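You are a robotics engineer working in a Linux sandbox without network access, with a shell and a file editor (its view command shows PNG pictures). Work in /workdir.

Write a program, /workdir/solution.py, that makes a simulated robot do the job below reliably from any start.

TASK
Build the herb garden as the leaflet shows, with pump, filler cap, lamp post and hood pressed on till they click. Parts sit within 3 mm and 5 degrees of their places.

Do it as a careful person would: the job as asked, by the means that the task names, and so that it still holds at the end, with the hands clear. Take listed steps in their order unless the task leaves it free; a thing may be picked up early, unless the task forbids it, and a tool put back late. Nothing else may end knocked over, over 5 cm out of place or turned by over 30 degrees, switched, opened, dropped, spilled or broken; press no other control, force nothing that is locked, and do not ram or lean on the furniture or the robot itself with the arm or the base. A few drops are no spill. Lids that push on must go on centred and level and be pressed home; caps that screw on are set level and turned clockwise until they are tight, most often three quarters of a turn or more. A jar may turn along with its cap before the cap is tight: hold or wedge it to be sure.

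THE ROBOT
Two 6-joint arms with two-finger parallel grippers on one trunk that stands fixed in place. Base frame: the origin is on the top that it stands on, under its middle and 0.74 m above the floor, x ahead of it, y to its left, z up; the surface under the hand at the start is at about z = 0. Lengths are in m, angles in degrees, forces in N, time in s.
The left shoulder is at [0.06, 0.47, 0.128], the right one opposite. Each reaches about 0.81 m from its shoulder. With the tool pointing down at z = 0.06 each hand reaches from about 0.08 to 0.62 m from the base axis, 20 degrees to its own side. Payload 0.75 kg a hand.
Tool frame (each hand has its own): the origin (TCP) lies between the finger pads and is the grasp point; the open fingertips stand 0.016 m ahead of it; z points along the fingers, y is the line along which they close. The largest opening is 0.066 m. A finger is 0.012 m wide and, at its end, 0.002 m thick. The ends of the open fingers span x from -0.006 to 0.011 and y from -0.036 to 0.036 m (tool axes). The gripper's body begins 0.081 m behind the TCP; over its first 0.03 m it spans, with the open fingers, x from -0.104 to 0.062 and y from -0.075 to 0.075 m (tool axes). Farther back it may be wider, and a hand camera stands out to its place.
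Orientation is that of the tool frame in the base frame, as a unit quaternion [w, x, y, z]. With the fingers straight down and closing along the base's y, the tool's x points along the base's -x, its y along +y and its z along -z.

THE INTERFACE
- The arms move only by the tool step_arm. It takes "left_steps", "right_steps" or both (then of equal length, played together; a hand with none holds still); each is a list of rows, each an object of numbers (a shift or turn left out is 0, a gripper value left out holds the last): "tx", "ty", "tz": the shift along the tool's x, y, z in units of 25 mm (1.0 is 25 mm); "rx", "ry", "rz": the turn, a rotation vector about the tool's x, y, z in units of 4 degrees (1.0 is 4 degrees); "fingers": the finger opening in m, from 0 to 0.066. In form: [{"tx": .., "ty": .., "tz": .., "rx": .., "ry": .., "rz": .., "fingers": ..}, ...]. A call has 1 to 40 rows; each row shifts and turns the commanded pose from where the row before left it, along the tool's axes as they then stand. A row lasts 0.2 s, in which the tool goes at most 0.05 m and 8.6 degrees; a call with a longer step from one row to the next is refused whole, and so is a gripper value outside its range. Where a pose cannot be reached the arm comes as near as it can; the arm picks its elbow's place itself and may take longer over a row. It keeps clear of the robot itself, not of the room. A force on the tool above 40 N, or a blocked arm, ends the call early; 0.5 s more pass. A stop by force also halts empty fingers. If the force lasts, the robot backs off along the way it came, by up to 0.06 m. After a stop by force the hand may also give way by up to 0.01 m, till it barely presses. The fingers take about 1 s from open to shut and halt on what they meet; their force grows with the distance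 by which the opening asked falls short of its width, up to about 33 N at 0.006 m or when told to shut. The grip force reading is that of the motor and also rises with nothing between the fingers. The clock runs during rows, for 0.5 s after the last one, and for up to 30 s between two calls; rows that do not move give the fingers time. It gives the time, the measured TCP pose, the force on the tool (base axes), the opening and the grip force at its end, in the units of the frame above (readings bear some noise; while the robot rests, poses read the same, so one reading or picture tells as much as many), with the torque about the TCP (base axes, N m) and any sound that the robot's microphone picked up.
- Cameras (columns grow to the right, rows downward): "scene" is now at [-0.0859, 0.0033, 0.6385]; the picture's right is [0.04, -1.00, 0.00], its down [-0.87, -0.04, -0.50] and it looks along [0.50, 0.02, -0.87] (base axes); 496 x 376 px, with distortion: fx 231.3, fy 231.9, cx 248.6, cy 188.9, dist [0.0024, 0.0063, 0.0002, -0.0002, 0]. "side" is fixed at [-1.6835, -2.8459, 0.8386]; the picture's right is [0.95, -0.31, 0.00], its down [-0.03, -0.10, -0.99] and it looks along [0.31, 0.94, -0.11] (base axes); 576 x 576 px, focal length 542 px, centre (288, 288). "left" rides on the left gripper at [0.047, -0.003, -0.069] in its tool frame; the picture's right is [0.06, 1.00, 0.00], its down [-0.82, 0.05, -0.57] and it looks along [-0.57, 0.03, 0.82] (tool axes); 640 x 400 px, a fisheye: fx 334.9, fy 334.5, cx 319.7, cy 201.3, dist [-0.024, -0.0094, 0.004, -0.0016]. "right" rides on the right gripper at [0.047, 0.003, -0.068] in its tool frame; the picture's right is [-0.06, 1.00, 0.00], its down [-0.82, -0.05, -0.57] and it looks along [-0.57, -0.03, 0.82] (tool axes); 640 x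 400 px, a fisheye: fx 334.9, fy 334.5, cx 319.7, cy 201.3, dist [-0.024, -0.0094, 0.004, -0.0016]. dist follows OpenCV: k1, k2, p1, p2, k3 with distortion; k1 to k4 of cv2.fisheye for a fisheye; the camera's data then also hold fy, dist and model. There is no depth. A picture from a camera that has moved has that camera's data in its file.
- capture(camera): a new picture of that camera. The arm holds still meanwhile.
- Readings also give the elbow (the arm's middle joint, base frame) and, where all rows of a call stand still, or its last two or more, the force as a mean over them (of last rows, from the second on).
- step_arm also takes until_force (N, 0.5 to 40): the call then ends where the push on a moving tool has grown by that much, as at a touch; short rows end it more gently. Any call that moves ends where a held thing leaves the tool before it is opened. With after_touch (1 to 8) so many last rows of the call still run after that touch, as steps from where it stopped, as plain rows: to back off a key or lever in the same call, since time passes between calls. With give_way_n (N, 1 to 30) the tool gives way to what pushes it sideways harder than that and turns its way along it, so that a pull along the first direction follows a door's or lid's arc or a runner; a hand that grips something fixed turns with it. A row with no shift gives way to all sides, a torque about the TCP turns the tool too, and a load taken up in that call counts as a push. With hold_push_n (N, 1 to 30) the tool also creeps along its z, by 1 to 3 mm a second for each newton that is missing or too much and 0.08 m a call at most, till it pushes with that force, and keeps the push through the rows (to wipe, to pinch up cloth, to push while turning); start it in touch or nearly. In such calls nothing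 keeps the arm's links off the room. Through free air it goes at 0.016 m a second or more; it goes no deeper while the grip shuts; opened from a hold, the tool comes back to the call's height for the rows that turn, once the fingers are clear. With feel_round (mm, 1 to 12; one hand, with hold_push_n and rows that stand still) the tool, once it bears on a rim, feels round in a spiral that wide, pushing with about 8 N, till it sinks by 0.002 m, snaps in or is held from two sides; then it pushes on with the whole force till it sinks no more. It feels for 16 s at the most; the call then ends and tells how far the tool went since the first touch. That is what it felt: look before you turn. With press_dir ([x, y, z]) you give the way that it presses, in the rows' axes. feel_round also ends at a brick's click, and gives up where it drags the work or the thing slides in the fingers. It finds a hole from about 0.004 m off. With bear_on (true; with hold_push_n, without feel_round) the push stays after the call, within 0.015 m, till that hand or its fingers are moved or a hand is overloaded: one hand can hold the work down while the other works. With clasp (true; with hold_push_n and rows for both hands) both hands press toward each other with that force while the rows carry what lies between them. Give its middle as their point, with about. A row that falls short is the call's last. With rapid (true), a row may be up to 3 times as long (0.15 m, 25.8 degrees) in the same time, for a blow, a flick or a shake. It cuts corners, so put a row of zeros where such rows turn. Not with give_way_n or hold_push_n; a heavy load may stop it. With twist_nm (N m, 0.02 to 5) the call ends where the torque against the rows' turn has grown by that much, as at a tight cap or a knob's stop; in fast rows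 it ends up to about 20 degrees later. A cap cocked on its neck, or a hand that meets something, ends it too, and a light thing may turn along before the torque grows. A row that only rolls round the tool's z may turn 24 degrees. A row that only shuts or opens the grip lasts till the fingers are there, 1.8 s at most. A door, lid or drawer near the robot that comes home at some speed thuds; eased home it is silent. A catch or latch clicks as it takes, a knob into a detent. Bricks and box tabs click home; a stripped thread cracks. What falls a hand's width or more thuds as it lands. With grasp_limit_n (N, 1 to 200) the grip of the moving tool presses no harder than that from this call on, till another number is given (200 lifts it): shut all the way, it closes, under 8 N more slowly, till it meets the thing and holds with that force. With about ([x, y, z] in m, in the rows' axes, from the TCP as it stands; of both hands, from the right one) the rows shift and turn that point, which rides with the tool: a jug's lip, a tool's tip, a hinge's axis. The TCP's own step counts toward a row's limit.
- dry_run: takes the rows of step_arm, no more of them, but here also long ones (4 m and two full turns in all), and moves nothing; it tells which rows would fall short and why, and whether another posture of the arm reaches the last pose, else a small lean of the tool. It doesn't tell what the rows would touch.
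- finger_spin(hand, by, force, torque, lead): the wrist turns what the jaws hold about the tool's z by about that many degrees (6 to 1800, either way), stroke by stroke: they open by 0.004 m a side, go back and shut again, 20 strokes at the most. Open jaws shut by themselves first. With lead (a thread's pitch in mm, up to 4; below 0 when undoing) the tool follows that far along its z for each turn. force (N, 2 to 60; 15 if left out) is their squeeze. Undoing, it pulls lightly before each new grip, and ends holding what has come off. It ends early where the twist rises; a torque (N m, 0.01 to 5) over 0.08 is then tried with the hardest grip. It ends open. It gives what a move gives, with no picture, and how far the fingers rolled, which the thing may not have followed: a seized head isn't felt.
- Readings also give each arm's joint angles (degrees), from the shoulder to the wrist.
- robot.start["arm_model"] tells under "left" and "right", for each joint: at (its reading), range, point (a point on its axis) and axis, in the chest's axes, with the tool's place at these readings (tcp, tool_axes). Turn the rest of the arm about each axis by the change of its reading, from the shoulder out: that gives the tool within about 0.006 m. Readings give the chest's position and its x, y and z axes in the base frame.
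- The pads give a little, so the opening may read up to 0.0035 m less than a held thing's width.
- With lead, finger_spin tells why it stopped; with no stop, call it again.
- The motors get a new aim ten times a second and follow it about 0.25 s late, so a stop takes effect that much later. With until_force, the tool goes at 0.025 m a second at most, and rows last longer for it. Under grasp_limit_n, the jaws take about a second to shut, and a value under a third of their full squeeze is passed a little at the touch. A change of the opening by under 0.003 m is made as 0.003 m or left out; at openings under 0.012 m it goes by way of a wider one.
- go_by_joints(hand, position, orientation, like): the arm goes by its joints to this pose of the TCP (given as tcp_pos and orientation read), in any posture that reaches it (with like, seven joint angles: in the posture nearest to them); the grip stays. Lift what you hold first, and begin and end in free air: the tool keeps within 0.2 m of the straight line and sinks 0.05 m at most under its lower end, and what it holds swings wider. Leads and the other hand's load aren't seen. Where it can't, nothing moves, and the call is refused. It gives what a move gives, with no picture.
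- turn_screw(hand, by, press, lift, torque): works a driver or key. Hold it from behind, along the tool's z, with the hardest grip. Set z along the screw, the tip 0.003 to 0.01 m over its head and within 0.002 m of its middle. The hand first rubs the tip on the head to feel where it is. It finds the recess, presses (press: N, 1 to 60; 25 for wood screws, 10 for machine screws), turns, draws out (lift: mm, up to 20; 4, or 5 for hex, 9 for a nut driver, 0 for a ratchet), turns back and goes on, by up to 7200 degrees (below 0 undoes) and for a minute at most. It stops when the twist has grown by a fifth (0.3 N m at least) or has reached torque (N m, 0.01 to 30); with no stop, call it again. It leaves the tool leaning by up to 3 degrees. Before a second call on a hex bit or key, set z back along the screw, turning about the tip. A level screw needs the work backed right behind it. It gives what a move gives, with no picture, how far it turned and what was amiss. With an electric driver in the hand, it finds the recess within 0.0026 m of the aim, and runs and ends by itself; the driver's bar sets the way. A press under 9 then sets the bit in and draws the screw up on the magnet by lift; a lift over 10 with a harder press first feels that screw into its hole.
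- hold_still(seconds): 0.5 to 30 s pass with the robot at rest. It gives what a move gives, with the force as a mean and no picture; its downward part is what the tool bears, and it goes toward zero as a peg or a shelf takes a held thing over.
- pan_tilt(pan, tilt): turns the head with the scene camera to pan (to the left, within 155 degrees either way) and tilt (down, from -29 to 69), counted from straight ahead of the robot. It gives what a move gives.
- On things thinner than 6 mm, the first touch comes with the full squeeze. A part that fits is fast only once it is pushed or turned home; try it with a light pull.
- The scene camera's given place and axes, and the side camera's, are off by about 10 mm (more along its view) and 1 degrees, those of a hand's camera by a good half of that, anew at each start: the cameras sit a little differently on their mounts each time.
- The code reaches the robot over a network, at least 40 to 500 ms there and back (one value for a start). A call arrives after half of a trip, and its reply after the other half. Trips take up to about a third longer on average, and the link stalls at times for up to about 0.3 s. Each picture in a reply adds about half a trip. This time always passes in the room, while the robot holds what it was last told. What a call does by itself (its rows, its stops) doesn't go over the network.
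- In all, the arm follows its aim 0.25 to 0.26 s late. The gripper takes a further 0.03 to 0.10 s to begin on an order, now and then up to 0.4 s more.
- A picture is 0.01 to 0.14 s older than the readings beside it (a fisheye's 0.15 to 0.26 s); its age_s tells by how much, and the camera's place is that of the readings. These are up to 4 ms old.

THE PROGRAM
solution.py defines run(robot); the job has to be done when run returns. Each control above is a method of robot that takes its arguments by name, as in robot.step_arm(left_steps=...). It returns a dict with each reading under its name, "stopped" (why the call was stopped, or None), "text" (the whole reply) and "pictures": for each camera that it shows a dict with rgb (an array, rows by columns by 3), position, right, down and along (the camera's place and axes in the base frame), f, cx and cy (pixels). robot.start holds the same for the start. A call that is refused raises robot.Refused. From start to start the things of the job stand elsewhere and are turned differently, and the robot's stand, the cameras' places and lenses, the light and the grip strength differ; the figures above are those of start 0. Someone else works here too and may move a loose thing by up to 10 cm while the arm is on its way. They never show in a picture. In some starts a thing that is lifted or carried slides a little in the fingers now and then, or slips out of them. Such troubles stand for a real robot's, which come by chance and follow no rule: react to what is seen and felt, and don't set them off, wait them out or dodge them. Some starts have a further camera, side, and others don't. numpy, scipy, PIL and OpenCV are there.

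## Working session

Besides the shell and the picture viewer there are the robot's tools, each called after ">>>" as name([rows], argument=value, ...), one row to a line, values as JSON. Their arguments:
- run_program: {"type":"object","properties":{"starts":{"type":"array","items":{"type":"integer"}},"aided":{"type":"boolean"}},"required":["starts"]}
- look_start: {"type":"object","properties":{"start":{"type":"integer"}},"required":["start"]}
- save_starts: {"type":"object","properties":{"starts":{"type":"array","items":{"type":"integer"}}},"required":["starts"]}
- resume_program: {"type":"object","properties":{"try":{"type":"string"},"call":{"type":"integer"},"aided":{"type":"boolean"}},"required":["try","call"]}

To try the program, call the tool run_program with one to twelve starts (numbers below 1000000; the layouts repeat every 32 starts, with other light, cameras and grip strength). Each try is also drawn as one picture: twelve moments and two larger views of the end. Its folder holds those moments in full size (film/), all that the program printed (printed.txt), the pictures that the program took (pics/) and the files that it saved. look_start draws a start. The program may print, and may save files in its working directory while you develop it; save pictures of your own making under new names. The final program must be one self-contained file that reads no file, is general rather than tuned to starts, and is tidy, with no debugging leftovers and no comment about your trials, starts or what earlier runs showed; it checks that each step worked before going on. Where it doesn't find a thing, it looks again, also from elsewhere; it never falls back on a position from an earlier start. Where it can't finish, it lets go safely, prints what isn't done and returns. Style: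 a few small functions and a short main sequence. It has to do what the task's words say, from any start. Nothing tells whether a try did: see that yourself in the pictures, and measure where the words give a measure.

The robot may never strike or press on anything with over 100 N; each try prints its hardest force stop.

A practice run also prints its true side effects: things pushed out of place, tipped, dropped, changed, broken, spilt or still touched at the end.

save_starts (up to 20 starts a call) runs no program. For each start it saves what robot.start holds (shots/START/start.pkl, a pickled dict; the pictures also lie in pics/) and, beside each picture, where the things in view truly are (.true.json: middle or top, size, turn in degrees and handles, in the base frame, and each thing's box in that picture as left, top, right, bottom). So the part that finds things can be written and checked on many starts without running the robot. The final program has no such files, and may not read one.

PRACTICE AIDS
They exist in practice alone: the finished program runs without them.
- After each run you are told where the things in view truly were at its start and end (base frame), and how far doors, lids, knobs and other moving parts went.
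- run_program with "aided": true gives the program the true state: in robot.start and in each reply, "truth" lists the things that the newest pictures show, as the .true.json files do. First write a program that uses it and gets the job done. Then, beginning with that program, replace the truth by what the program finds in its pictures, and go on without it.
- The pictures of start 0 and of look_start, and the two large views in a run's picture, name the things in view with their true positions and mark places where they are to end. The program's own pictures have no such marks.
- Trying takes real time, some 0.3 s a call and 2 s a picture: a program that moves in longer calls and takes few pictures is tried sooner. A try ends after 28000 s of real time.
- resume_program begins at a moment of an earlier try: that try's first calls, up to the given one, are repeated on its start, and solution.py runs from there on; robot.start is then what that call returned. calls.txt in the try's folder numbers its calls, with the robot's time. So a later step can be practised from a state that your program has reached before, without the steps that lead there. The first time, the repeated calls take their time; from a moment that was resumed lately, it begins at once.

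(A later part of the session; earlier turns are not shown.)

```bash
cd /workdir && cat src/i_work.py src/j_main.py
```

```text
# ---------------------------------------------------------------- handling

# A seat: the part's place on its base (mm), how far it goes in (mm), the force that makes it click,
# and the heights (mm) from which it may be let go where the fingers cannot follow it all the way.
Seat = namedtuple('Seat', 'kind base place depth force drops')
SEATS = ([Seat('pump', 'tank', (16, 0, 6), 4, 30, (0,)), Seat('float', 'tank', (-43, 0, 6), 23, 0, (0,)),
          Seat('deck', 'tank', (0, 0, 67), 28, 0, (0,)), Seat('cap', 'deck', (0, 0, 23), 11, 30, (0,))]
         + [Seat('pot', 'deck', (0, y, -28), 40, 0, (1, 4, 8)) for y in HOLES]
         + [Seat('plug', 'deck', (0, y, -24), 47, 0, (3, 8, 14)) for y in HOLES]
         + [Seat('dome', 'deck', (0, y, 12), 20, 0, (0,)) for y in HOLES[::-1]]
         + [Seat('post', 'tank', (76, 0, 50), 25, 30, (0,)), Seat('hood', 'post', (0, 0, 235), 16, 30, (0,))])
NUDGES = np.array([(0, 0), (0, 0), (0, 1), (0, -1), (1, 0), (-1, 0), (0, 2), (0, -2)]) / 1000


def seat_poses(bench, seat):
    place = bench.the(seat.base).pose @ pose(np.array(seat.place) / 1000)
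    return [place @ turn(Z, degrees) for degrees in HANDLING[seat.kind].alike]


def off_seat(bench, seat, part):
    """How far a part is from its seat: sideways and upward in metres, and turned in degrees."""
    poses = seat_poses(bench, seat)
    offset = part.middle - apply(poses[0], part.centre)
    twist = 0 if len(poses) > 2 else min(angle(T[:3, 0], part.pose[:3, 0]) for T in poses)
    return np.hypot(*offset[:2]), offset[2], max(twist, angle(poses[0][:3, 2], part.pose[:3, 2]))


def part_in(bench, seat):
    """The part that sits in this seat, or None."""
    for part in bench.loose(seat.kind):
        aside, up, turned = off_seat(bench, seat, part)
        near = aside < (0.0024 if part.kind == 'dome' else 0.004) and abs(up) < 0.004 and turned < 5
        if part.clicked or near and not part.in_doubt:
            return part
    return None


def see_part(bench, arm, part):
    """Looks at a part from close by and corrects its pose; tells whether it is where it was thought to be."""
    view, others = arm.look(), bench.without(part)
    found = fit_part(part.kind, part.pose, [view], others, (3, 3, 1.5), (2, 2, 4), (12, 8, 5, 3, 2))
    note('see', part.kind, found.share, found.count, (Thing(part.kind, found.pose).middle - part.middle) * 1000)
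    part.in_doubt = found.share < 0.42 or found.count < 25
    if not part.in_doubt:
        part.pose = right_way_round(part.kind, found.pose, [view], others)
        part.in_doubt = part.pose is not found.pose
    return not part.in_doubt


def see_load(arm, view):
    """Corrects how the part sits in the fingers."""
    part = arm.load
    covariance = carried(doubt([2.5, 0.7, 2.5], [2, 6, 2]), inverse(arm.held))
    found = fit(part.shape, part.pose, [view], covariance, (12, 8, 5, 3, 2))
    if found.share < 0.55:
        wide = carried(doubt([5, 0.7, 5], [3, 15, 3]), inverse(arm.held))
        found = max(found, fit_from_afar(part.shape, part.pose, view, wide, 2000), key=merit)
    note('load', part.kind, found.share, found.count, mm(inverse(arm.tool) @ found.pose @ inverse(arm.held)))
    if found.share > 0.4:
        part.pose, arm.held = found.pose, inverse(arm.tool) @ found.pose
    return found.share > 0.4 and arm.has_hold()


def see_base(bench, base, view):
    """Corrects the pose of all that is built so far from the part that the next one goes on."""
    found = fit_part(base.kind, base.pose, [view], bench.without(base), (2, 2, 0.5), (0.1, 0.1, 0.5), (12, 8, 5, 3, 2))
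    note('base', base.kind, found.share, found.count, mm(inverse(base.pose) @ found.pose))
    if found.share > 0.5 and found.count > 11:
        bench.shift_built(base, found.pose)
    elif found.share < 0.3 and found.count > 40:
        bench.the('tank').in_doubt = True
        raise Trouble('the %s is not where it was' % base.kind)


def lower(arm, T, stride=0.015):
    """Goes straight down to a pose in short legs; tells whether nothing was in the way."""
    heights = np.linspace(arm.short_of(T), 0, 2 + int(abs(arm.short_of(T)) / stride))[1:]
    for height in heights:
        arm.glide(shift(z=height) @ T, free=False)
        note('lower', height * 1000, miss(arm, T), arm.force, arm.stopped)
        if arm.stopped or arm.short_of(T) - height > 0.0055:
            return False
    return True


def rise(arm, height):
    """Goes straight up, as far as it can."""
    for part in (1, 0.7, 0.4):
        path = arm.line(arm.tool, shift(z=part * height) @ arm.tool)
        if path:
            return arm.follow(path, 0.012)
    return None


def take(bench, plan, part):
    arm, grip = plan.arm, plan.grip
    bench.call_on(arm)
    arm.fingers(grip.opening)
    bench.move(arm, arm.joints_for(shift(z=HOVER) @ part.pose @ grip.pose))
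    if not see_part(bench, arm, part):
        raise Trouble('the %s is not where it was' % part.kind)
    T, part.in_doubt = part.pose @ grip.pose, True
    part.tried.append(T)
    arm.glide(shift(z=0.022) @ T)
    arm.settle(shift(z=0.022) @ T, height=0.004)
    if not lower(arm, T, 0.012):
        rise(arm, HOVER)
        raise Trouble('the fingers met something at the %s' % part.kind)
    arm.settle(T, tries=3)
    arm.fingers(0, HANDLING[part.kind].force)
    note('gripped', arm.width * 1000, grip.width * 1000, miss(arm, T))
    arm.grip = grip
    if not arm.has_hold() or arm.width > grip.width + 0.003:
        let_go(arm)
        raise Trouble('the %s was not gripped well' % part.kind)
    arm.load, arm.held, arm.source = part, inverse(arm.tool) @ part.pose, part.pose
    arm.held[1, 3] -= (arm.held @ grip.pose)[1, 3]
    rise(arm, HOVER)
    if arm.stopped or not arm.has_hold():
        raise Trouble('the %s did not come along' % part.kind)


def aim_for(bench, arm, goals, height):
    """The tool's pose that brings the part, as it now sits in the fingers, to the handiest of the goals."""
    as_held = arm.grip._replace(pose=inverse(arm.held))
    nearest = sorted(goals, key=lambda T: -np.trace(T[:3, :3].T @ arm.load.pose[:3, :3]))
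    for some in (nearest[:1], nearest):
        index = cheapest_reach(arm, some, as_held, bench.without(arm.load), height, 30)[1]
        if index is not None:
            return some[index] @ as_held.pose
    return nearest[0] @ as_held.pose


def let_go(arm):
    arm.fingers(arm.grip.opening)
    arm.load = None
    rise(arm, HOVER)


def press_home(arm, T, force):
    """Presses harder and harder till there is a click; tells whether there was."""
    clicks = arm.clicks
    for push in np.linspace(force / 5, force, 5):
        arm.press(T, push)
        note('press', push, miss(arm, T), arm.force, arm.stopped, arm.clicks - clicks)
        if arm.clicks > clicks or arm.stopped:
            break
    arm.press(T, 0)
    return arm.clicks > clicks


def line_up(bench, arm, seat, drop, nudge):
    """Brings the held part to just over its seat by sight; gives the tool's pose with the part let down."""
    above = seat.depth / 1000 - drop + 0.005
    for tries in (2, 5):
        view = arm.look()
        if not see_load(arm, view):
            raise Trouble('the %s has shifted in the fingers' % seat.kind)
        see_base(bench, bench.the(seat.base), view)
        T = aim_for(bench, arm, [shift(*nudge, drop) @ goal for goal in seat_poses(bench, seat)], above)
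        arm.glide(shift(z=above) @ T)
        arm.settle(shift(z=above) @ T, 0.0006, 0.002, tries)
        note('above', miss(arm, T))
    return T


def put_in(bench, plan, seat, drop):
    """Brings the held part over its seat, lines it up and lowers it in; where it lands on a rim it tries beside."""
    arm, part, depth = plan.arm, plan.arm.load, seat.depth / 1000 - drop
    bench.move(arm, arm.joints_for(shift(z=depth + 0.02) @ plan.goal @ inverse(arm.held)))
    clicks = arm.clicks
    for nudge in NUDGES:
        T = line_up(bench, arm, seat, drop, nudge)
        down = lower(arm, shift(z=max(0, depth - 0.008)) @ T, 0.007) and lower(arm, T)
        if down or seat.force and arm.short_of(T) < depth / 2:
            break
        rise(arm, depth + 0.017 - arm.short_of(T))
    else:
        raise Trouble('the %s does not go in' % part.kind)
    if not arm.has_hold():
        raise Trouble('the %s slipped out' % part.kind)
    if seat.force and arm.clicks == clicks:
        press_home(arm, T, seat.force)
    part.clicked = bool(seat.force) and arm.clicks > clicks
    if seat.force and not part.clicked and arm.short_of(T) < -0.006:
        rise(arm, depth + 0.025)
        raise Trouble('the %s has missed its seat' % part.kind)
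    let_go(arm)
    part.pose = shift(z=-drop) @ T @ arm.held
    see_part(bench, arm, part)


def push_home(bench, seat, part):
    """Presses on top of a part that sits in its seat, with the fingertips."""
    top = apply(part.pose, part.shape.skin[:, 2].max() * Z)
    poses = [pose(top) @ turn(Z, bearing) @ turn(Y, lean) @ DOWN @ pose(-TIP)
             for lean in both_ways(0, 15, 30, 40, 50) for bearing in ROUND[::2]]
    reaches = [(*cheapest_reach(arm, poses, Grip(np.eye(4), 0, 0.04, 0), bench.without(part), HOVER, 12), arm) for arm in bench.arms]
    _, index, arm = min(reaches, key=lambda reach: reach[0])
    if index is None:
        raise Trouble('the %s cannot be reached' % part.kind)
    bench.call_on(arm)
    arm.fingers(0.04)
    bench.move(arm, arm.joints_for(shift(z=HOVER) @ poses[index]))
    if not see_part(bench, arm, part):
        raise Trouble('the %s is not where it was' % part.kind)
    T = pose(apply(part.pose, part.shape.skin[:, 2].max() * Z) - top) @ poses[index]
    arm.fingers(0)
    arm.glide(shift(z=0.01) @ T)
    arm.settle(shift(z=0.01) @ T)
    clicks = arm.clicks
    lower(arm, T)
    press_home(arm, T, seat.force + 4)
    part.clicked = arm.clicks > clicks
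    rise(arm, HOVER)
    arm.fingers(0.04)
    see_part(bench, arm, part)


def set_down(bench, plan):
    """Sets the held part down at the plan's goal."""
    arm, part = plan.arm, plan.arm.load
    bench.move(arm, arm.joints_for(shift(z=0.03) @ plan.goal @ inverse(arm.held)))
    see_load(arm, arm.look())
    T = aim_for(bench, arm, [plan.goal], 0.03)
    arm.glide(shift(z=0.02) @ T)
    if lower(arm, T, 0.01):
        arm.settle(shift(z=-0.001) @ T, 0.003, 0.002, 2)
    let_go(arm)
    see_part(bench, arm, part)


def work_on(bench, seat):
    """Does the next thing that brings a part nearer to this seat."""
    goals = seat_poses(bench, seat)
    parts = sorted(bench.loose(seat.kind), key=lambda part: np.linalg.norm(part.middle - goals[0][:3, 3]) - part.pose[2, 2])
    if not parts:
        return bench.look_everywhere()
    parts = [part for part in parts if np.linalg.norm(part.pose[:3, 3] - goals[0][:3, 3]) < 0.035] or parts
    for part in parts:
        ways = ways_to_take(bench.arms, part, bench.without(part))
        for drop in np.array(seat.drops) / 1000:
            plan = plan_move(ways, [shift(z=drop) @ T for T in goals], bench.without(part), seat.depth / 1000 + 0.02 - drop)
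            if plan:
                note('=====', seat.kind, seat.place[1], 'drop', drop, 'from', part.middle * 1000, 'tilt', angle(part.pose[:3, 2], Z), plan.arm.side, plan.cost, 'leans', angle((part.pose @ plan.grip.pose)[:3, 2], -Z), angle((plan.goal @ plan.grip.pose)[:3, 2], -Z))
                take(bench, plan, part)
                return put_in(bench, plan, seat, drop)
    goals = [shift(z=seat.drops[-1] / 1000) @ T for T in goals]
    neighbours = [(gap(other.shape, other.pose, parts), other) for other in bench.loose() if other not in parts]
    for part in parts + [other for room, other in sorted(neighbours, key=lambda item: item[0]) if room < AMPLE]:
        things = bench.without(part)
        plan = plan_rest(ways_to_take(bench.arms, part, things), part, things, goals if part in parts else [])
        if plan:
            note('===== rest', part.kind, 'from', part.middle * 1000, 'tilt', angle(part.pose[:3, 2], Z), plan.arm.side, plan.cost, 'tilt', angle(plan.goal[:3, 2], Z), plan.goal[:3, 3] * 1000, 'leans', angle((part.pose @ plan.grip.pose)[:3, 2], -Z), angle((plan.goal @ plan.grip.pose)[:3, 2], -Z))
            take(bench, plan, part)
            return set_down(bench, plan)
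    parts[0].in_doubt = True
    raise Trouble('the %s cannot be reached' % seat.kind)


# ---------------------------------------------------------------- the job

MOST_STEPS = 20


def put_away(bench, arm):
    """Frees a hand: sets what it still holds down in the open, or else back where it came from."""
    part = arm.load
    arm.step([STILL] * 6)
    if not arm.has_hold():
        return let_go(arm)
    see_load(arm, arm.look())
    way, things = Plan(0, arm, arm.grip._replace(pose=inverse(arm.held)), None), bench.without(part)
    for tilt in HANDLING[part.kind].rests + (180,):
        for plan in plans_to_rest([way], part, things, tilt):
            return set_down(bench, plan)
    return set_down(bench, way._replace(goal=arm.source))


def drop_off(arm):
    """Lowers what the hand holds till it bears on something, and lets go."""
    for _ in range(40):
        T = shift(z=-0.01) @ arm.tool
        if arm.line(arm.tool, T) is None or not lower(arm, T):
            break
    let_go(arm)


def next_step(bench, seat):
    """Does what is most pressing: frees a hand, looks for a part, fetches one, presses it home or ticks it off."""
    for arm in bench.arms:
        if arm.load:
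            return put_away(bench, arm)
    for thing in bench.things:
        if thing.in_doubt:
            return bench.look_for(thing)
    review(bench, seat)
    for other in open_seats(bench):
        part = other.kind == seat.kind and part_in(bench, other)
        if part and (part.clicked or not seat.force):
            return tick_off(bench, other, part)
    part = part_in(bench, seat)
    return push_home(bench, seat, part) if part else work_on(bench, seat)


def tick_off(bench, seat, part):
    if part.clicked:
        part.pose = max(seat_poses(bench, seat), key=lambda T: T[:3, 0] @ part.pose[:3, 0])
    bench.built[part], part.in_doubt = seat, False


def open_seats(bench):
    return [seat for seat in SEATS if seat not in bench.built.values()]


def build(bench):
    """Fills the seats in their order, and gives up at one that takes too many steps."""
    steps = Counter()
    while open_seats(bench) and max(steps.values(), default=0) < MOST_STEPS:
        seat = open_seats(bench)[0]
        steps[seat] += 1
        try:
            next_step(bench, seat)
        except (Trouble, bench.robot.Refused) as trouble:
            note('TROUBLE', str(trouble))
            print('Trying again:', trouble)
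            if any(arm.stopped for arm in bench.arms):
                bench.doubt_domes()


def stand_back(bench):
    for arm in bench.arms:
        try:
            if arm.load:
                drop_off(arm)
            bench.park(arm)
        except (Trouble, bench.robot.Refused):
            rise(arm, 0.1)


def run(robot):
    bench = Bench(robot)
    try:
        bench.survey()
        build(bench)
    except Exception as trouble:
        print('Stopped:', trouble)
    stand_back(bench)
    left = [seat.kind for seat in open_seats(bench)]
    print('Not done: ' + ', '.join(left) if left else 'The herb garden is built.')
```

```bash
cd /workdir && cat src/f_plan.py src/h_job.py
```

```text
# ---------------------------------------------------------------- keeping clear

DOWN = pose(axes=np.diag([-1.0, 1.0, -1.0]))
AMPLE = 0.03


@lru_cache(None)
def hand_shape(width):
    """The gripper in its tool frame, opened by so many millimetres."""
    shape = Shape(2)
    sections = [(-29, 29, 7.3, 42, -81), (-29, 29, 7.3, 42, -58), (-18.4, 21, 4.7, 22, -30), (-1.5, 8.5, 0, 2, 16.6)]
    for side in (1, -1):
        rings = [rectangle(x0, x1, *sorted([side * (width / 2 + y0), side * (width / 2 + y1)]), z)
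                 for x0, x1, y0, y1, z in sections]
        for low, high, spacing in zip(rings, rings[1:], (0.008, 0.005, 0.002)):
            shape.spacing = spacing
            shape.loft(low, high, drawn='')
    shape.spacing = 0.006
    shape.box(-36, 36, -75, 75, -115, -81, drawn='').box(-40, 35, -35, 35, -190, -115, drawn='')
    shape.box(29, 62, -18, 18, -95, -62, drawn='')
    return shape.loft(rectangle(-113, -40, -22, 22, -140), rectangle(-104, -95, -22, 22, -94), drawn='')


def gap(shape, T, things, least=AMPLE):
    """The distance of a shape at this pose from the nearest of the things, if that is under least."""
    points, back = apply(T, shape.skin), inverse(T)
    for thing in things:
        near = points[np.linalg.norm(points - thing.middle, axis=1) < thing.radius + AMPLE]
        if len(near):
            distance = thing.shape.distance(apply(inverse(thing.pose), near)).min()
            if distance < 0.02 and thing.radius < 0.3:
                distance = min(distance, shape.distance(apply(back @ thing.pose, thing.shape.skin)).min())
            least = min(least, distance)
    return least


def links_gap(arm, q, things, hand):
    """The distance of the arm's links from the tall things, and of its hand from its own upper arm and foot."""
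    true = q + arm.errors[:6]
    R, T = spin(2, true[0]) @ spin(1, true[1]), forward(true)
    corner, elbow, wrist = R[:, 2] * UPPER_ARM[2], R @ UPPER_ARM, T[:3, 3] - HAND * T[:3, 2]
    points = np.vstack([corner + 0.055 * R[:, 1], corner - 0.055 * R[:, 1], corner, np.linspace(elbow, wrist, 7)])
    points, radii = apply(pose(arm.shoulder) @ motion(arm.errors[6:12]), points), [0.02] * 2 + [0.042] * 8
    links = min((thing.shape.distance(apply(inverse(thing.pose), points)) - radii).min() for thing in things
                if thing.middle[2] > 0.09)
    x, y, z = apply(forward(q), hand.skin).T
    foot = np.maximum(np.hypot(x, y) - 0.114, z + 0.045).min()
    skin = apply(T, hand.skin) @ R
    skin[:, 2] -= np.clip(skin[:, 2], 0, UPPER_ARM[2])
    return min(links, foot, np.linalg.norm(skin, axis=1).min() - 0.04)


def room_at(arm, q, things, width, loaded=True):
    T, hand = arm.tool_at(q), hand_shape(round(1000 * width))
    least = gap(hand, T, things, links_gap(arm, q, things, hand))
    if loaded and arm.load:
        least = gap(arm.load.shape, T @ arm.held, things, least)
    return min(least, AMPLE)


def strain(q):
    """Grows as the joints near their limits, where no correction would be left."""
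    if q is None:
        return np.inf
    margin = np.minimum(q - LOWEST, HIGHEST - q) / [1, 1, 2, 1, 1, 1]
    return np.inf if margin.min() < 3 else float((20 / margin ** 2).sum() + 0.3 * (q[3] / 100) ** 2)


def span(a, b):
    """About how far the hand and its load travel between two sets of joint angles."""
    return np.linalg.norm(np.radians(a - b) * [0.5, 0.45, 0.35, 0.2, 0.2, 0.12])


def exits(arm, q):
    """Joint angles that lie straight up from these, or back along the fingers."""
    T, heights = arm.tool_at(q), (0.04, 0.09, 0.15, 0.22)
    poses = [shift(z=height) @ T for height in heights] + [T @ shift(z=-back) for back in (0.05, 0.1)]
    folded = [np.maximum(q - height * np.array([0, 70, 60, 0, 0, 0]), LOWEST) for height in heights[1:]]
    return [q for q in map(arm.joints_for, poses) if q is not None] + folded


def link_up(trees, clear, tries):
    """A clear way from one tree of ways to the other; failing a direct one, the trees grow at random."""
    pairs = [a + b[::-1] for a in trees[0] for b in trees[1]], [len(a) for a in trees[0] for _ in trees[1]]
    for way, k in sorted(zip(*pairs), key=lambda pair: sum(map(span, pair[0], pair[0][1:]))):
        if clear(way[k - 1], way[k]):
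            return way
    random = np.random.default_rng(0)
    for k in range(tries):
        tree, other = trees[k % 2], trees[1 - k % 2]
        branch = tree[random.integers(len(tree))]
        q = np.clip(branch[-1] + random.normal(size=6) * [15, 15, 15, 25, 20, 35], LOWEST, HIGHEST)
        if clear(branch[-1], q):
            tree.append(branch + [q])
            for way in sorted(other, key=lambda way: span(way[-1], q))[:3]:
                if clear(q, way[-1]):
                    return (tree[-1] + way[::-1])[::-1 if k % 2 else 1]
    return None


def route(arm, goal, things):
    """A way by the joints to the goal that keeps the arm and its load clear of the things, and by how much."""
    ends = [(q, room_at(arm, q, things, arm.width) - 0.002) for q in (arm.q, goal)]

    def clear(a, b):
        for q in np.random.default_rng(0).permutation(np.linspace(a, b, 2 + int(span(a, b) / (wanted + 0.006)))):
            needed = min(wanted, *(room + 0.2 * max(0, span(q, end) - 0.05) for end, room in ends))
            if room_at(arm, q, things, arm.width) < needed:
                return False
        return True

    for wanted, tries in ((0.022, 0), (0.012, 150), (0.005, 300), (0.002, 300)):
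        way = link_up([[[end]] + [[end, q] for q in exits(arm, end) if clear(end, q)] for end, _ in ends], clear, tries)
        if way:
            return [q for a, b in zip(way, way[1:]) for q in np.linspace(a, b, 9)[1:]], wanted
    raise Trouble('there is no free way for the %s arm' % arm.side)


def viewpoint(arm, target, distance, things, near, earlier=(), apart=25):
    """Joint angles, as close to near as may be, from which the camera sees the target between the open fingers."""
    offset = shift(distance * 0.375 - 0.047, 0, 0.068 - distance * 0.927)
    options = []
    for tilt in (0, 15, 30, 45, 60):
        for bearing in range(0, 360, 30 if tilt else 360):
            leaning = pose(target) @ turn(Z, bearing) @ turn(Y, tilt) @ turn(Z, -bearing)
            for roll in range(0, 360, 30):
                T = leaning @ turn(Z, roll) @ DOWN @ offset
                q = arm.joints_for(T)
                sight = target - (T @ arm.drawn_mount)[:3, 3]
                if strain(q) < 2 and angle(sight, -Z) < 62 and all(angle(sight, target - view.eye) > apart for view in earlier):
                    options.append((np.linalg.norm((q - near) * [1.5, 1.5, 1, 1, 1, 0.5]), q, sight))
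    for _, q, sight in sorted(options, key=lambda option: option[0]):
        line = target - np.linspace(0.3, 1, 12)[:, None] * sight
        if room_at(arm, q, things, OPEN) > 0.015 and all(
                thing.shape.distance(apply(inverse(thing.pose), line)).min() > 0.008 for thing in things):
            return q
    return None


# ---------------------------------------------------------------- grasps

ROUND = tuple(range(0, 360, 15))
Grip = namedtuple('Grip', 'pose width opening cost')
Plan = namedtuple('Plan', 'cost arm grip goal')


def grips(height, width, leans, bearings=(0,), cost=0.0, rolls=(0,), past=4, slack=12):
    """Grasps with the fingertips just past a point of the part's upright, leaning about the line of closing."""
    return [Grip(shift(z=height / 1000) @ turn(Z, bearing) @ turn(Y, lean) @ DOWN @ turn(Z, roll) @ pose(past / 1000 * Z - TIP),
                 width / 1000, min(OPEN, (width + slack) / 1000), cost) for bearing in bearings for lean in leans for roll in rolls]


def both_ways(*leans):
    return sorted({sign * lean for lean in leans for sign in (1, -1)})


ANY_LEAN = both_ways(0, 12, 24, 36, 45, 54, 63, 75, 90, 105, 120, 135, 150, 165) + [180]
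# For a plug that lies in a tight corner: shallow grasps, and those from end to end.
LAST_RESORTS = (grips(27, 26, both_ways(63, 75, 90, 105, 120), (0, 7.5), 2.5, past=-1, slack=8)
                + [grip for past in (4, -1, -5) for grip in grips(29, 58, [90], [0], 3 - past / 4, (90, -90), past)])
Handling = namedtuple('Handling', 'grips alike force rests')

# For each kind: its grasps, the turns about its upright that leave it looking the same, the grip force,
# and the tilts at which it can be set down.
HANDLING = {
    'pump': Handling(grips(21, 40, ANY_LEAN) + grips(12, 40, ANY_LEAN, cost=0.5) + grips(19, 30, ANY_LEAN, [90], 0.3),
                     (0, 180), 200, (0, 90)),
    'float': Handling(grips(78, 6, ANY_LEAN) + grips(24, 18, ANY_LEAN, cost=1), ROUND, 200, (0, 90)),
    'deck': Handling(grips(24, 32, both_ways(0, 15, 22, 30, 38), ROUND), (0,), 200, (0,)),
    'cap': Handling(grips(9.5, 39, ANY_LEAN) + grips(4.5, 39, ANY_LEAN, cost=0.5), ROUND, 200, (0, 90)),
    'pot': Handling(grips(47, 47, ANY_LEAN) + grips(20, 33, ANY_LEAN, cost=1), ROUND, 15, (0, 78)),
    'plug': Handling(grips(50, 28.4, ANY_LEAN) + grips(30, 26, ANY_LEAN, cost=1) + LAST_RESORTS, ROUND, 6, (0, 87)),
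    'dome': Handling(grips(19, 54, ANY_LEAN), ROUND, 10, (0, 90)),
    'post': Handling(grips(140, 24, (55, 62, 70)) + grips(140, 14, (55, 62, 70), [90]), (0, 180), 200, (90,)),
    'hood': Handling(grips(21.5, 26, both_ways(0, 20, 32, 38, 44, 50), (90, 270)), (0,), 200, (0,)),
}
HOVER = 0.04


def reach_cost(arm, T, width, things, rise, limit):
    """How awkward it is to bring the open hand straight down to this pose; infinite if it cannot be done."""
    path = [arm.joints_for(T)]
    cost = strain(path[0])
    if cost < limit:
        path += [arm.joints_for(shift(z=height) @ T) for height in (0.015, rise)]
        cost = max(strain(q) for q in path)
    least = AMPLE
    for q in path:
        if cost + 0.006 / least >= limit:
            return np.inf
        least = min(least, room_at(arm, q, things, width, loaded=False))
        if least < 0.0012:
            return np.inf
    return cost + 0.006 / least


def cheapest_reach(arm, poses, grip, things, rise, limit, tried=()):
    """Of these poses of a part, the cost and index of the one at which the grip is most easily made.

    Poses of the tool that were tried in vain count as harder."""
    best, tools = (limit, None), np.array(poses) @ grip.pose
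    slopes = 8 * tools[:, 2, 1] ** 2 + 1.5 * (1 + tools[:, 2, 2])
    for T in tried:
        slopes += 1.5 * (np.abs((tools - T) * [1, 1, 1, 20]).max((1, 2)) < 0.3)
    usable = np.flatnonzero((tools[:, 2, 2] < -0.2) & (slopes < min(limit, 5)))
    for _, index in sorted((strain(arm.joints_for(tools[k])) + slopes[k], k) for k in usable)[:16]:
        cost = slopes[index] + reach_cost(arm, tools[index], grip.opening, things, rise, best[0] - slopes[index])
        if cost < best[0]:
            best = cost, index
    return best


def ways_to_take(arms, part, things):
    """The grasps that can be made on the part as it lies, easiest first."""
    handling, ways = HANDLING[part.kind], []
    turned = np.array([turn(Z, degrees) for degrees in handling.alike])
    for arm in arms:
        for grip in handling.grips:
            cost, index = cheapest_reach(arm, part.pose @ turned, grip, things, HOVER, 10, part.tried)
            if index is not None:
                ways.append(Plan(grip.cost + cost, arm, grip._replace(pose=turned[index] @ grip.pose), None))
    return sorted(ways, key=lambda way: way.cost)


def plan_move(ways, goals, things, rise=HOVER):
    """Of these ways to take a part, the easiest that brings it to one of the goal poses, or None."""
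    best = Plan(16, None, None, None)
    for way in ways:
        cost, index = cheapest_reach(way.arm, goals, way.grip, things, rise, best.cost - way.cost)
        if index is not None:
            best = way._replace(cost=way.cost + cost, goal=goals[index])
    return best if best.arm else None


def free_spots(arm, radius, things):
    """Places on the board or the bench, handy for this arm, with the most room round them."""
    board = next(thing for thing in things if thing.kind == 'board')
    spots = np.array([(x, y * arm.outward, 0) for x in np.arange(0.12, 0.62, 0.015) for y in np.arange(0.2, 0.54, 0.015)])
    outside = (np.abs(apply(inverse(board.pose), spots)) - board.shape.skin.max(0))[:, :2].max(1)
    spots[:, 2] = BOARD_TOP * (outside < 0)
    room = np.min([thing.shape.distance(apply(inverse(thing.pose), spots + height * Z)) - radius - hand
                   for height, hand in ((0.005, 0), (0.03, 0), (0.2, 0.07))
                   for thing in things if thing is not board and thing.middle[2] > 0], 0)
    costs = 0.02 / np.clip(room, 1e-4, 0.07) + 5 * np.abs(np.linalg.norm((spots - arm.shoulder)[:, :2], axis=1) - 0.39)
    costs[(np.abs(outside) < radius + 0.004) | (room < 0.008)] = np.inf
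    chosen = []
    while len(chosen) < 5 and costs.min() < np.inf:
        chosen.append(spots[np.argmin(costs)])
        costs[np.linalg.norm(spots - chosen[-1], axis=1) < 0.05] = np.inf
    return chosen


def resting_poses(part, spot, tilt, yaws):
    """The poses in which the part lies on a spot with its top tilted so far towards these bearings."""
    rolls = [0] if tilt % 180 == 0 else range(0, 360, 90) if part.kind == 'pump' else HANDLING[part.kind].alike
    poses = []
    for roll in rolls:
        lying = turn(Y, tilt) @ turn(Z, roll) @ pose(-part.centre)
        lying = shift(z=0.0005 - apply(lying, part.shape.skin)[:, 2].min()) @ lying
        poses += [pose(spot) @ turn(Z, yaw) @ lying for yaw in yaws]
    return poses


def plans_to_rest(ways, part, things, tilt, yaws=ROUND):
    """Plans that set the part down in the open, tilted so far towards these bearings from the shoulder's."""
    for arm in dict.fromkeys(way.arm for way in ways):
        for spot in free_spots(arm, min(part.radius, 0.06), things):
            goals = resting_poses(part, spot, tilt, np.add(yaws, heading(arm.shoulder - spot)))
            if part.radius > 0.06:
                goals = [T for T in goals if gap(part.shape, shift(z=0.01) @ T, things) > 0.008]
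            plan = goals and plan_move([way for way in ways if way.arm is arm], goals, things)
            if plan:
                yield plan


def plan_rest(ways, part, things, goals):
    """A plan to set the part down so that it can go on to a goal, or at least be stood up; else to get it out."""
    tilts, others = HANDLING[part.kind].rests, []
    sectors = (-20, -40), (20, 40), (-60, -80), (60, 80), (100, 120, 140), (-100, -120, -140), (-160, 160, 180)
    for tilt in tilts:
        for yaws in sectors if tilt or len(tilts) == 1 else [ROUND]:
            for plan in plans_to_rest(ways, part, things, tilt, yaws):
                after = ways_to_take([plan.arm], Thing(part.kind, plan.goal), things)
                if not goals or plan_move(after, goals, things) or tilt != tilts[0] and any(plans_to_rest(after, part, things, 0)):
                    return plan
                others.append(plan)
    others += plans_to_rest(ways, part, things, 180) if part.pose[2, 2] < -0.7 else []
    return next((plan for plan in others if np.linalg.norm((plan.goal - part.pose)[:3, 3]) > 0.05), None)


# ---------------------------------------------------------------- the bench

# Where the left hand stands to look round, seen from the tank: place, bearing, lean and roll.
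LOOKOUTS = [((0.025, 0.15, 0.185), -55, 0, -30), ((0.075, 0.02, 0.135), -60, 15, -110), ((0.025, 0, 0.135), -60, 10, 60),
            ((-0.095, 0.02, 0.185), -75, 0, 75), ((-0.055, 0.1, 0.245), -70, -10, 40), ((0, 0.27, 0.17), -85, 5, 0),
            ((0.02, 0.32, 0.2), -160, 0, 0), ((0.08, 0.43, 0.2), -103, 12, 0), ((0.26, 0.46, 0.2), -130, 0, 0),
            ((0.22, 0.33, 0.17), -122, 10, 0), ((0.14, 0.32, 0.22), -5, -12, 0), ((0.22, 0.38, 0.2), 35, -5, 0),
            ((0.26, 0.26, 0.19), 95, -5, 0), ((0.06, 0.26, 0.22), 80, -8, 0), ((-0.06, 0.19, 0.2), 85, 5, 0),
            ((-0.02, 0.40, 0.23), -10, -8, 0)]
KIT = ['pump', 'float', 'deck', 'cap', 'post', 'hood'] + 4 * ['pot', 'plug', 'dome']
MOST_SWEEPS = 5
LOW, HIGH = np.array([0.0, -0.56, 0]), np.array([0.7, 0.58, 0.16])


class Bench:
    """The arms and all that is known to stand round them."""

    def __init__(self, robot):
        self.robot = robot
        self.arms = [Arm(robot, 'left'), Arm(robot, 'right')]
        self.things = surroundings()
        self.built = {}
        self.sweeps = 0

    def without(self, *things):
        return [thing for thing in self.things if thing not in things]

    def add(self, kind, T):
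        self.things.append(Thing(kind, T))
        return self.things[-1]

    def the(self, kind):
        return next(thing for thing in self.things if thing.kind == kind)

    def loose(self, kind=None):
        return [thing for thing in self.without(*self.built) if thing.kind in ([kind] if kind else KIT)]

    def missing(self):
        kinds = list(KIT)
        for thing in self.things:
            if thing.kind in kinds:
                kinds.remove(thing.kind)
        return kinds

    def shift_built(self, base, T):
        """Takes all that is built along with one of its parts to a new pose."""
        change = T @ inverse(base.pose)
        for thing in self.built:
            thing.pose = change @ thing.pose

    def doubt_domes(self):
        """The domes stand loosely, so they need another look after a knock or a fall."""
        for part in list(self.built):
            if part.kind == 'dome':
                del self.built[part]
                part.in_doubt = True

    # -- getting about

    def move(self, arm, q):
        if q is None:
            raise Trouble('out of reach')
        path, room = route(arm, q, self.without(arm.load))
        if room < 0.02: note('route', room, len(path) // 8)
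        arm.follow(path, room + 0.008)
        if arm.stopped:
            raise Trouble('the %s arm was stopped on its way' % arm.side)

    def park(self, arm):
        q = arm.joints_for(shift(0.27, 0.44 * arm.outward, 0.28) @ DOWN)
        if np.abs(q - arm.q).max() > 8:
            self.move(arm, q)

    def call_on(self, arm):
        for other in self.arms:
            if other is not arm:
                self.park(other)

    # -- looking

    def look_from_above(self):
        """Finds the large things, roughly, with the head's camera."""
        for pan, tilt in ((0, 60), (12, 55), (-12, 65)):
            self.robot.pan_tilt(pan=pan, tilt=tilt)
            view = View(self.robot.capture(camera='scene')['pictures']['scene'])
            places = np.arange(0.15, 0.48, 0.012), np.arange(-0.2, 0.2, 0.012)
            found = search('tank', level_poses(*places, BOARD_TOP, range(-32, 33, 4)), [view])[0]
            found = fit(SHAPES['tank'], found.pose, [view], doubt(15, 1.2), (4, 3, 2, 2))
            if found.share > 0.5:
                break
        else:
            raise Trouble('the tank is not to be seen')
        tank = self.add('tank', levelled(found.pose, BOARD_TOP))
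        self.built[tank] = None
        view.pose = tank.pose @ inverse(found.pose) @ view.pose
        x, y, yaw = *tank.pose[:2, 3], heading(tank.pose[:3, 0])
        boards = level_poses(x + np.arange(0.02, 0.16, 0.01), y + np.arange(-0.1, 0.1, 0.01), 0, yaw + np.arange(-6, 7, 2))
        self.add('board', search('board', boards, [view], [tank])[0].pose)
        leaflets = level_poses(np.arange(0.45, 0.62, 0.012), np.arange(-0.25, 0.25, 0.012), 0, range(-12, 13, 4))
        self.add('leaflet', search('leaflet', leaflets, [view], [tank])[0].pose)

    def look_round(self, arm, look):
        """Pictures of the arm's side of the bench from all round, at each sweep from a little elsewhere."""
        self.call_on(arm)
        arm.fingers(OPEN)
        side, views, aside = arm.outward, [], turn(Z, 140 * self.sweeps)[:3, 0] * 0.04 * (self.sweeps > 0)
        for (x, y, z), bearing, lean, roll in LOOKOUTS:
            place = pose(apply(self.the('tank').pose, aside + (x, side * y, z)))
            q = arm.joints_for(place @ turn(Z, side * bearing) @ turn(Y, -lean) @ turn(Z, side * roll) @ DOWN)
            if strain(q) < np.inf and room_at(arm, q, self.things, OPEN) > 0.01:
                self.move(arm, q)
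                views.append(look())
        arm.white = white_of(views)
        for view in views:
            view.pose, view.tints = arm.tool_at(view.q) @ arm.mount(), tints_of(view, arm.white)
        return views

    def survey(self):
        """Finds the tank, learns the arms' geometry on it, and finds the parts."""
        unseen = Thing('unseen', np.eye(4), Shape(500).box(0, 740, -600, 600, 0, 110, drawn=''))
        self.things.append(unseen)
        for arm in self.arms:
            self.park(arm)
        self.look_from_above()
        views = []
        for arm in self.arms[::-1]:
            views += self.look_round(arm, lambda: arm.calibrate_on(self.the('tank')))
            if sum(target is not None for _, target, _, _ in arm.sightings) < 4:
                raise Trouble('the %s hand does not see the tank' % arm.side)
        self.things.remove(unseen)
        for thing in self.things:
            if thing.kind == 'fixed':
                thing.pose = shift(*np.mean([arm.errors[6:8] for arm in self.arms], 0))
        board = self.the('board')
        found = fit_part('board', board.pose, views, self.built, (10, 10, 1), (0.05, 0.05, 1), (12, 8, 5, 3))
        board.pose = levelled(found.pose, 0)
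        self.take_stock(views, LOW, HIGH - 0.05 * Z)

    def find_garden(self, views):
        """Brings the pose of the tank and of all that is built on it up to date with these views."""
        base = [thing for thing in self.built if thing.kind in ('tank', 'deck')][-1]
        near, others, tank = best_views(views, base.middle, 5), self.without(base), self.the('tank')
        found = fit_part(base.kind, base.pose, near, others, (3, 3, 0.5), (0.1, 0.1, 1))
        if tank.in_doubt and near and found.share < 0.5:
            (x, y, z), steps = base.pose[:3, 3], np.arange(-0.12, 0.12, 0.012)
            poses = level_poses(x + steps, y + steps, z, heading(base.pose[:3, 0]) + np.arange(-40, 41, 4))
            found = search(base.kind, poses, near[:3], (), 17, 6)[0]
        note('garden', base.kind, found.share, found.count, mm(inverse(base.pose) @ found.pose))
        if found.share > 0.5 and found.count > 200:
            self.shift_built(base, found.pose)
        tank.in_doubt = False

    def take_stock(self, views, low, high, sought=None):
        """Brings what is known of the things within a box of space up to date with these views."""
        self.find_garden(views)
        for part in self.loose():
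            near = best_views(views, part.middle, 5, self.things)
            if part is sought or len(near) > 1 and (part.middle > low)[:2].all() and (part.middle < high)[:2].all():
                found = fit_part(part.kind, part.pose, near, self.without(part), 3, 5)
                if near and found.share < 0.68 and part.kind in TINTS:
                    other = best_fit(part.kind, [found.pose], near, self.without(part), 9)
                    found = other if other.share > found.share + 0.05 and other.count > found.count / 2 else found
                note('stock', part.kind, part.middle * 1000, len(near), found.share, found.count, (Thing(part.kind, found.pose).middle - part.middle) * 1000)
                part.pose, part.in_doubt = right_way_round(part.kind, found.pose, near, self.without(part)), False
                if found.share < 0.42:
                    self.things.remove(part)
        if 'deck' in self.missing():
            self.things += deck_in(views, self.things, low, high)
        self.things += parts_in(views, self.things, self.missing(), np.maximum(low, LOW), np.minimum(high, HIGH))
        for part in self.loose('float'):
            if part.pose[2, 2] > 0.98 and not any(thing.kind == 'stand' for thing in self.things):
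                self.add('stand', part.pose)

    def look_for(self, part):
        """Looks from several sides at where a part should be and takes stock there, or else everywhere."""
        spot, views = np.r_[part.middle[:2], min(part.middle[2], 0.1)], []
        arm = min(self.arms, key=lambda arm: np.linalg.norm(arm.shoulder - spot))
        self.call_on(arm)
        arm.fingers(OPEN)
        for _ in range(6):
            q = viewpoint(arm, spot, 0.25, self.things, arm.q, views)
            if q is not None:
                self.move(arm, q)
                views.append(arm.look())
                views[-1].tints = tints_of(views[-1], arm.white)
        self.take_stock(views, spot - 0.14, spot + 0.14, part)
        note('look_for', part.kind, len(views), self.missing())
        if part.kind in self.missing() and part not in self.things:
            self.look_everywhere()

    def look_everywhere(self):
        if self.sweeps == MOST_SWEEPS:
            raise Trouble('not to be found: ' + ', '.join(self.missing()))
        self.sweeps += 1
        self.take_stock([view for arm in self.arms for view in self.look_round(arm, arm.look)], LOW, HIGH)
```

```bash
cd /workdir && dev/seg 021_start101 575 745 "lower|above" 190
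```

```text
575 load post 0.84 173 [0.33 -0.04 -0.17 0.17 0.03 0.]
575 base tank 0.97 30 [0.35 0.25 0.07 -0. -0. 0.06]
578 above [-0.18 -0.17 29.9]
579 lower 6.45 [0.79 -0.71 8.32] [-0.8 0.9 3.4]
580 lower 0.0 [0.64 0.27 0.25] [-0.5 -0.8 0.]
581 lower 8.62 [0.07 -0.14 10.] [-0.7 0.9 -0.1]
582 lower 0.0 [0.44 0.13 3.8] [-1.8 1.2 4.3]
583 press 6.0 [0.33 -0.15 3.89] [0.7 -2. 6.3] 0
584 press 12.0 [0.18 -0.46 3.53] [1.5 -1.6 12.2] 0
585 >> step_arm {} heard: snap
585 press 18.0 [-0.71 0.26 2.35] [1. 3.3 18.9] 1
589 see post 0.88 223 [-0.22 0.62 0.64]
589 off seat post 0.66 0.64 0.86 True
589 CHECKPOINT s16
589 ===== hood 0 drop 0.0 from [273.8 -452.8 28.66] tilt 0.16 right 4.41 leans 37.87 38.14
593 see hood 0.7 204 [-1.1 1.64 2.9]
595 lower 10.81 [-0.29 -0. 11.08] [0. 0.5 2.5]
596 lower 0.0 [-0.75 -1.24 -0.54] [-0.2 -0.4 1.2]
600 gripped 25.4 26.0 [2.05 2.21 1.59]
602 >> step_arm {} heard: thud, thud | stopped in row 34 (right hand): the held thing left the tool; the commanded pose is now the measured one
602 TROUBLE the right arm was stopped on its way
606 route 0.01 2
612 route 0.01 2
615 garden deck 0.84 461 [-0.96 0.42 0.23 0.01 -0.15 0.2]
615 stock hood [277.04 -11.02 339.93] 0 0.0 0 [0. 0. 0.]
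615 stock dome [241.9 -67.09 115.03] 4 0.63 633 [0.75 1.62 0.15]
615 stock dome [243.27 44.62 115.4] 4 0.7 535 [0.81 1.7 -0.79]
615 stock dome [244.64 106.98 115.38] 4 0.69 380 [0.21 2.28 -0.71]
615 look_for hood 4 ['hood']
639 route 0.01 3
668 garden deck 0.77 591 [-0.02 0.15 -0.78 -0. -0.07 0.02]
668 stock dome [240.51 -128.97 115.53] 5 0.79 744 [1.56 2.17 -0.24]
668 stock dome [242.65 -65.48 115.19] 5 0.83 761 [-0.34 -1.34 -0.01]
668 stock dome [244.08 46.32 114.62] 5 0.86 809 [0.64 -1.03 0.22]
668 stock dome [244.85 109.26 114.67] 5 0.82 775 [0.35 -1.69 0.18]
668 off seat dome 2.0 0.14 0.45 False
668 CHECKPOINT s12
668 off seat dome 2.48 0.18 0.46 False
668 off seat dome 2.48 0.18 0.46 False
668 ===== dome 56 drop 0.0 from [244.72 45.29 114.84] tilt 0.66 left 1.58 leans 12.25 11.96
671 see dome 0.94 168 [-0.11 0.18 0.72]
675 lower 11.13 [-0.14 -0.98 13.14] [0.9 -0.5 1.4]
676 lower 0.0 [0.64 -1.47 1.51] [0.3 -0.4 1.4]
678 gripped 52.4 54.0 [-0.72 0.18 0.41]
681 load dome 0.85 132 [0.07 0.02 0.55 0.11 0.26 -0.75]
681 base deck 0.86 87 [0.34 -0.57 0.62 0. 0. -0.04]
683 above [0.13 0.26 23.98]
684 load dome 0.91 130 [-0.02 0.06 -0.04 -0.2 -0.08 -0.53]
684 base deck 0.92 85 [-0.28 0.86 -0.39 0.02 0.01 -0.08]
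685 above [0.15 0.4 24.22]
686 lower 6.11 [0.11 -0.16 7.66] [0. -1.4 1.3]
687 lower 0.0 [0.42 0.45 0.62] [-0.2 0.5 0.9]
688 lower 0.0 [0.44 -0.17 2.27] [0. -1.1 1.1]
691 see dome 0.87 175 [0.71 0.08 0.29]
691 off seat dome 0.71 0.29 0.43 False
691 CHECKPOINT s13
691 off seat dome 2.86 0.6 0.32 False
691 ===== dome -118 drop 0.0 from [242.07 -126.8 115.29] tilt 0.32 right 1.49 leans 0.32 0.27
694 see dome 0.87 163 [0. 0.34 -0.27]
697 lower 10.43 [-0.15 -1.09 11.35] [-0.2 1. 1.5]
698 lower 0.0 [-0.77 -0.69 1.86] [0.7 0.2 1.5]
700 gripped 52.4 54.0 [-0.02 0.03 -0.74]
703 load dome 0.87 140 [-0.24 -0.06 1.73 -0.45 1.01 -0.41]
703 base deck 0.69 99 [0.57 -0.02 0.17 -0.03 -0. 0.04]
706 above [0.16 -0.35 25.19]
707 load dome 0.82 140 [0.07 0.06 -0.07 0.05 -0.17 -0.59]
707 base deck 0.71 102 [-0.27 -0.45 0.05 -0.02 0. 0.1]
708 above [0. -0.09 25.19]
709 lower 6.59 [0.41 -1.36 5.72] [0.6 0.5 1.7]
710 lower 0.0 [-0.5 -0.49 -1.35] [0.5 1.2 2.2]
711 lower 0.0 [0.16 -0.24 -1.33] [-0.1 0.2 1.9]
714 see dome 0.92 163 [0.43 -0.12 0.1]
714 off seat dome 0.45 0.1 0.67 False
714 CHECKPOINT s15
714 TROUBLE the hood cannot be reached
722 route 0.01 5
727 garden deck 0.88 405 [0.05 0.97 0.53 -0.02 0.12 -0.07]
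727 stock hood [114.64 -9.3 19.44] 5 0.76 1717 [0.47 0.95 2.2]
727 look_for hood 6 []
727 TROUBLE the hood cannot be reached
739 garden deck 0.75 216 [0.02 0.32 -0.18 -0.06 0.01 -0.01]
739 stock hood [115.11 -8.34 21.64] 5 0.68 1925 [-0.11 0.78 -0.36]
739 look_for hood 6 []
739 TROUBLE the hood cannot be reached
745 route 0.01 3
```

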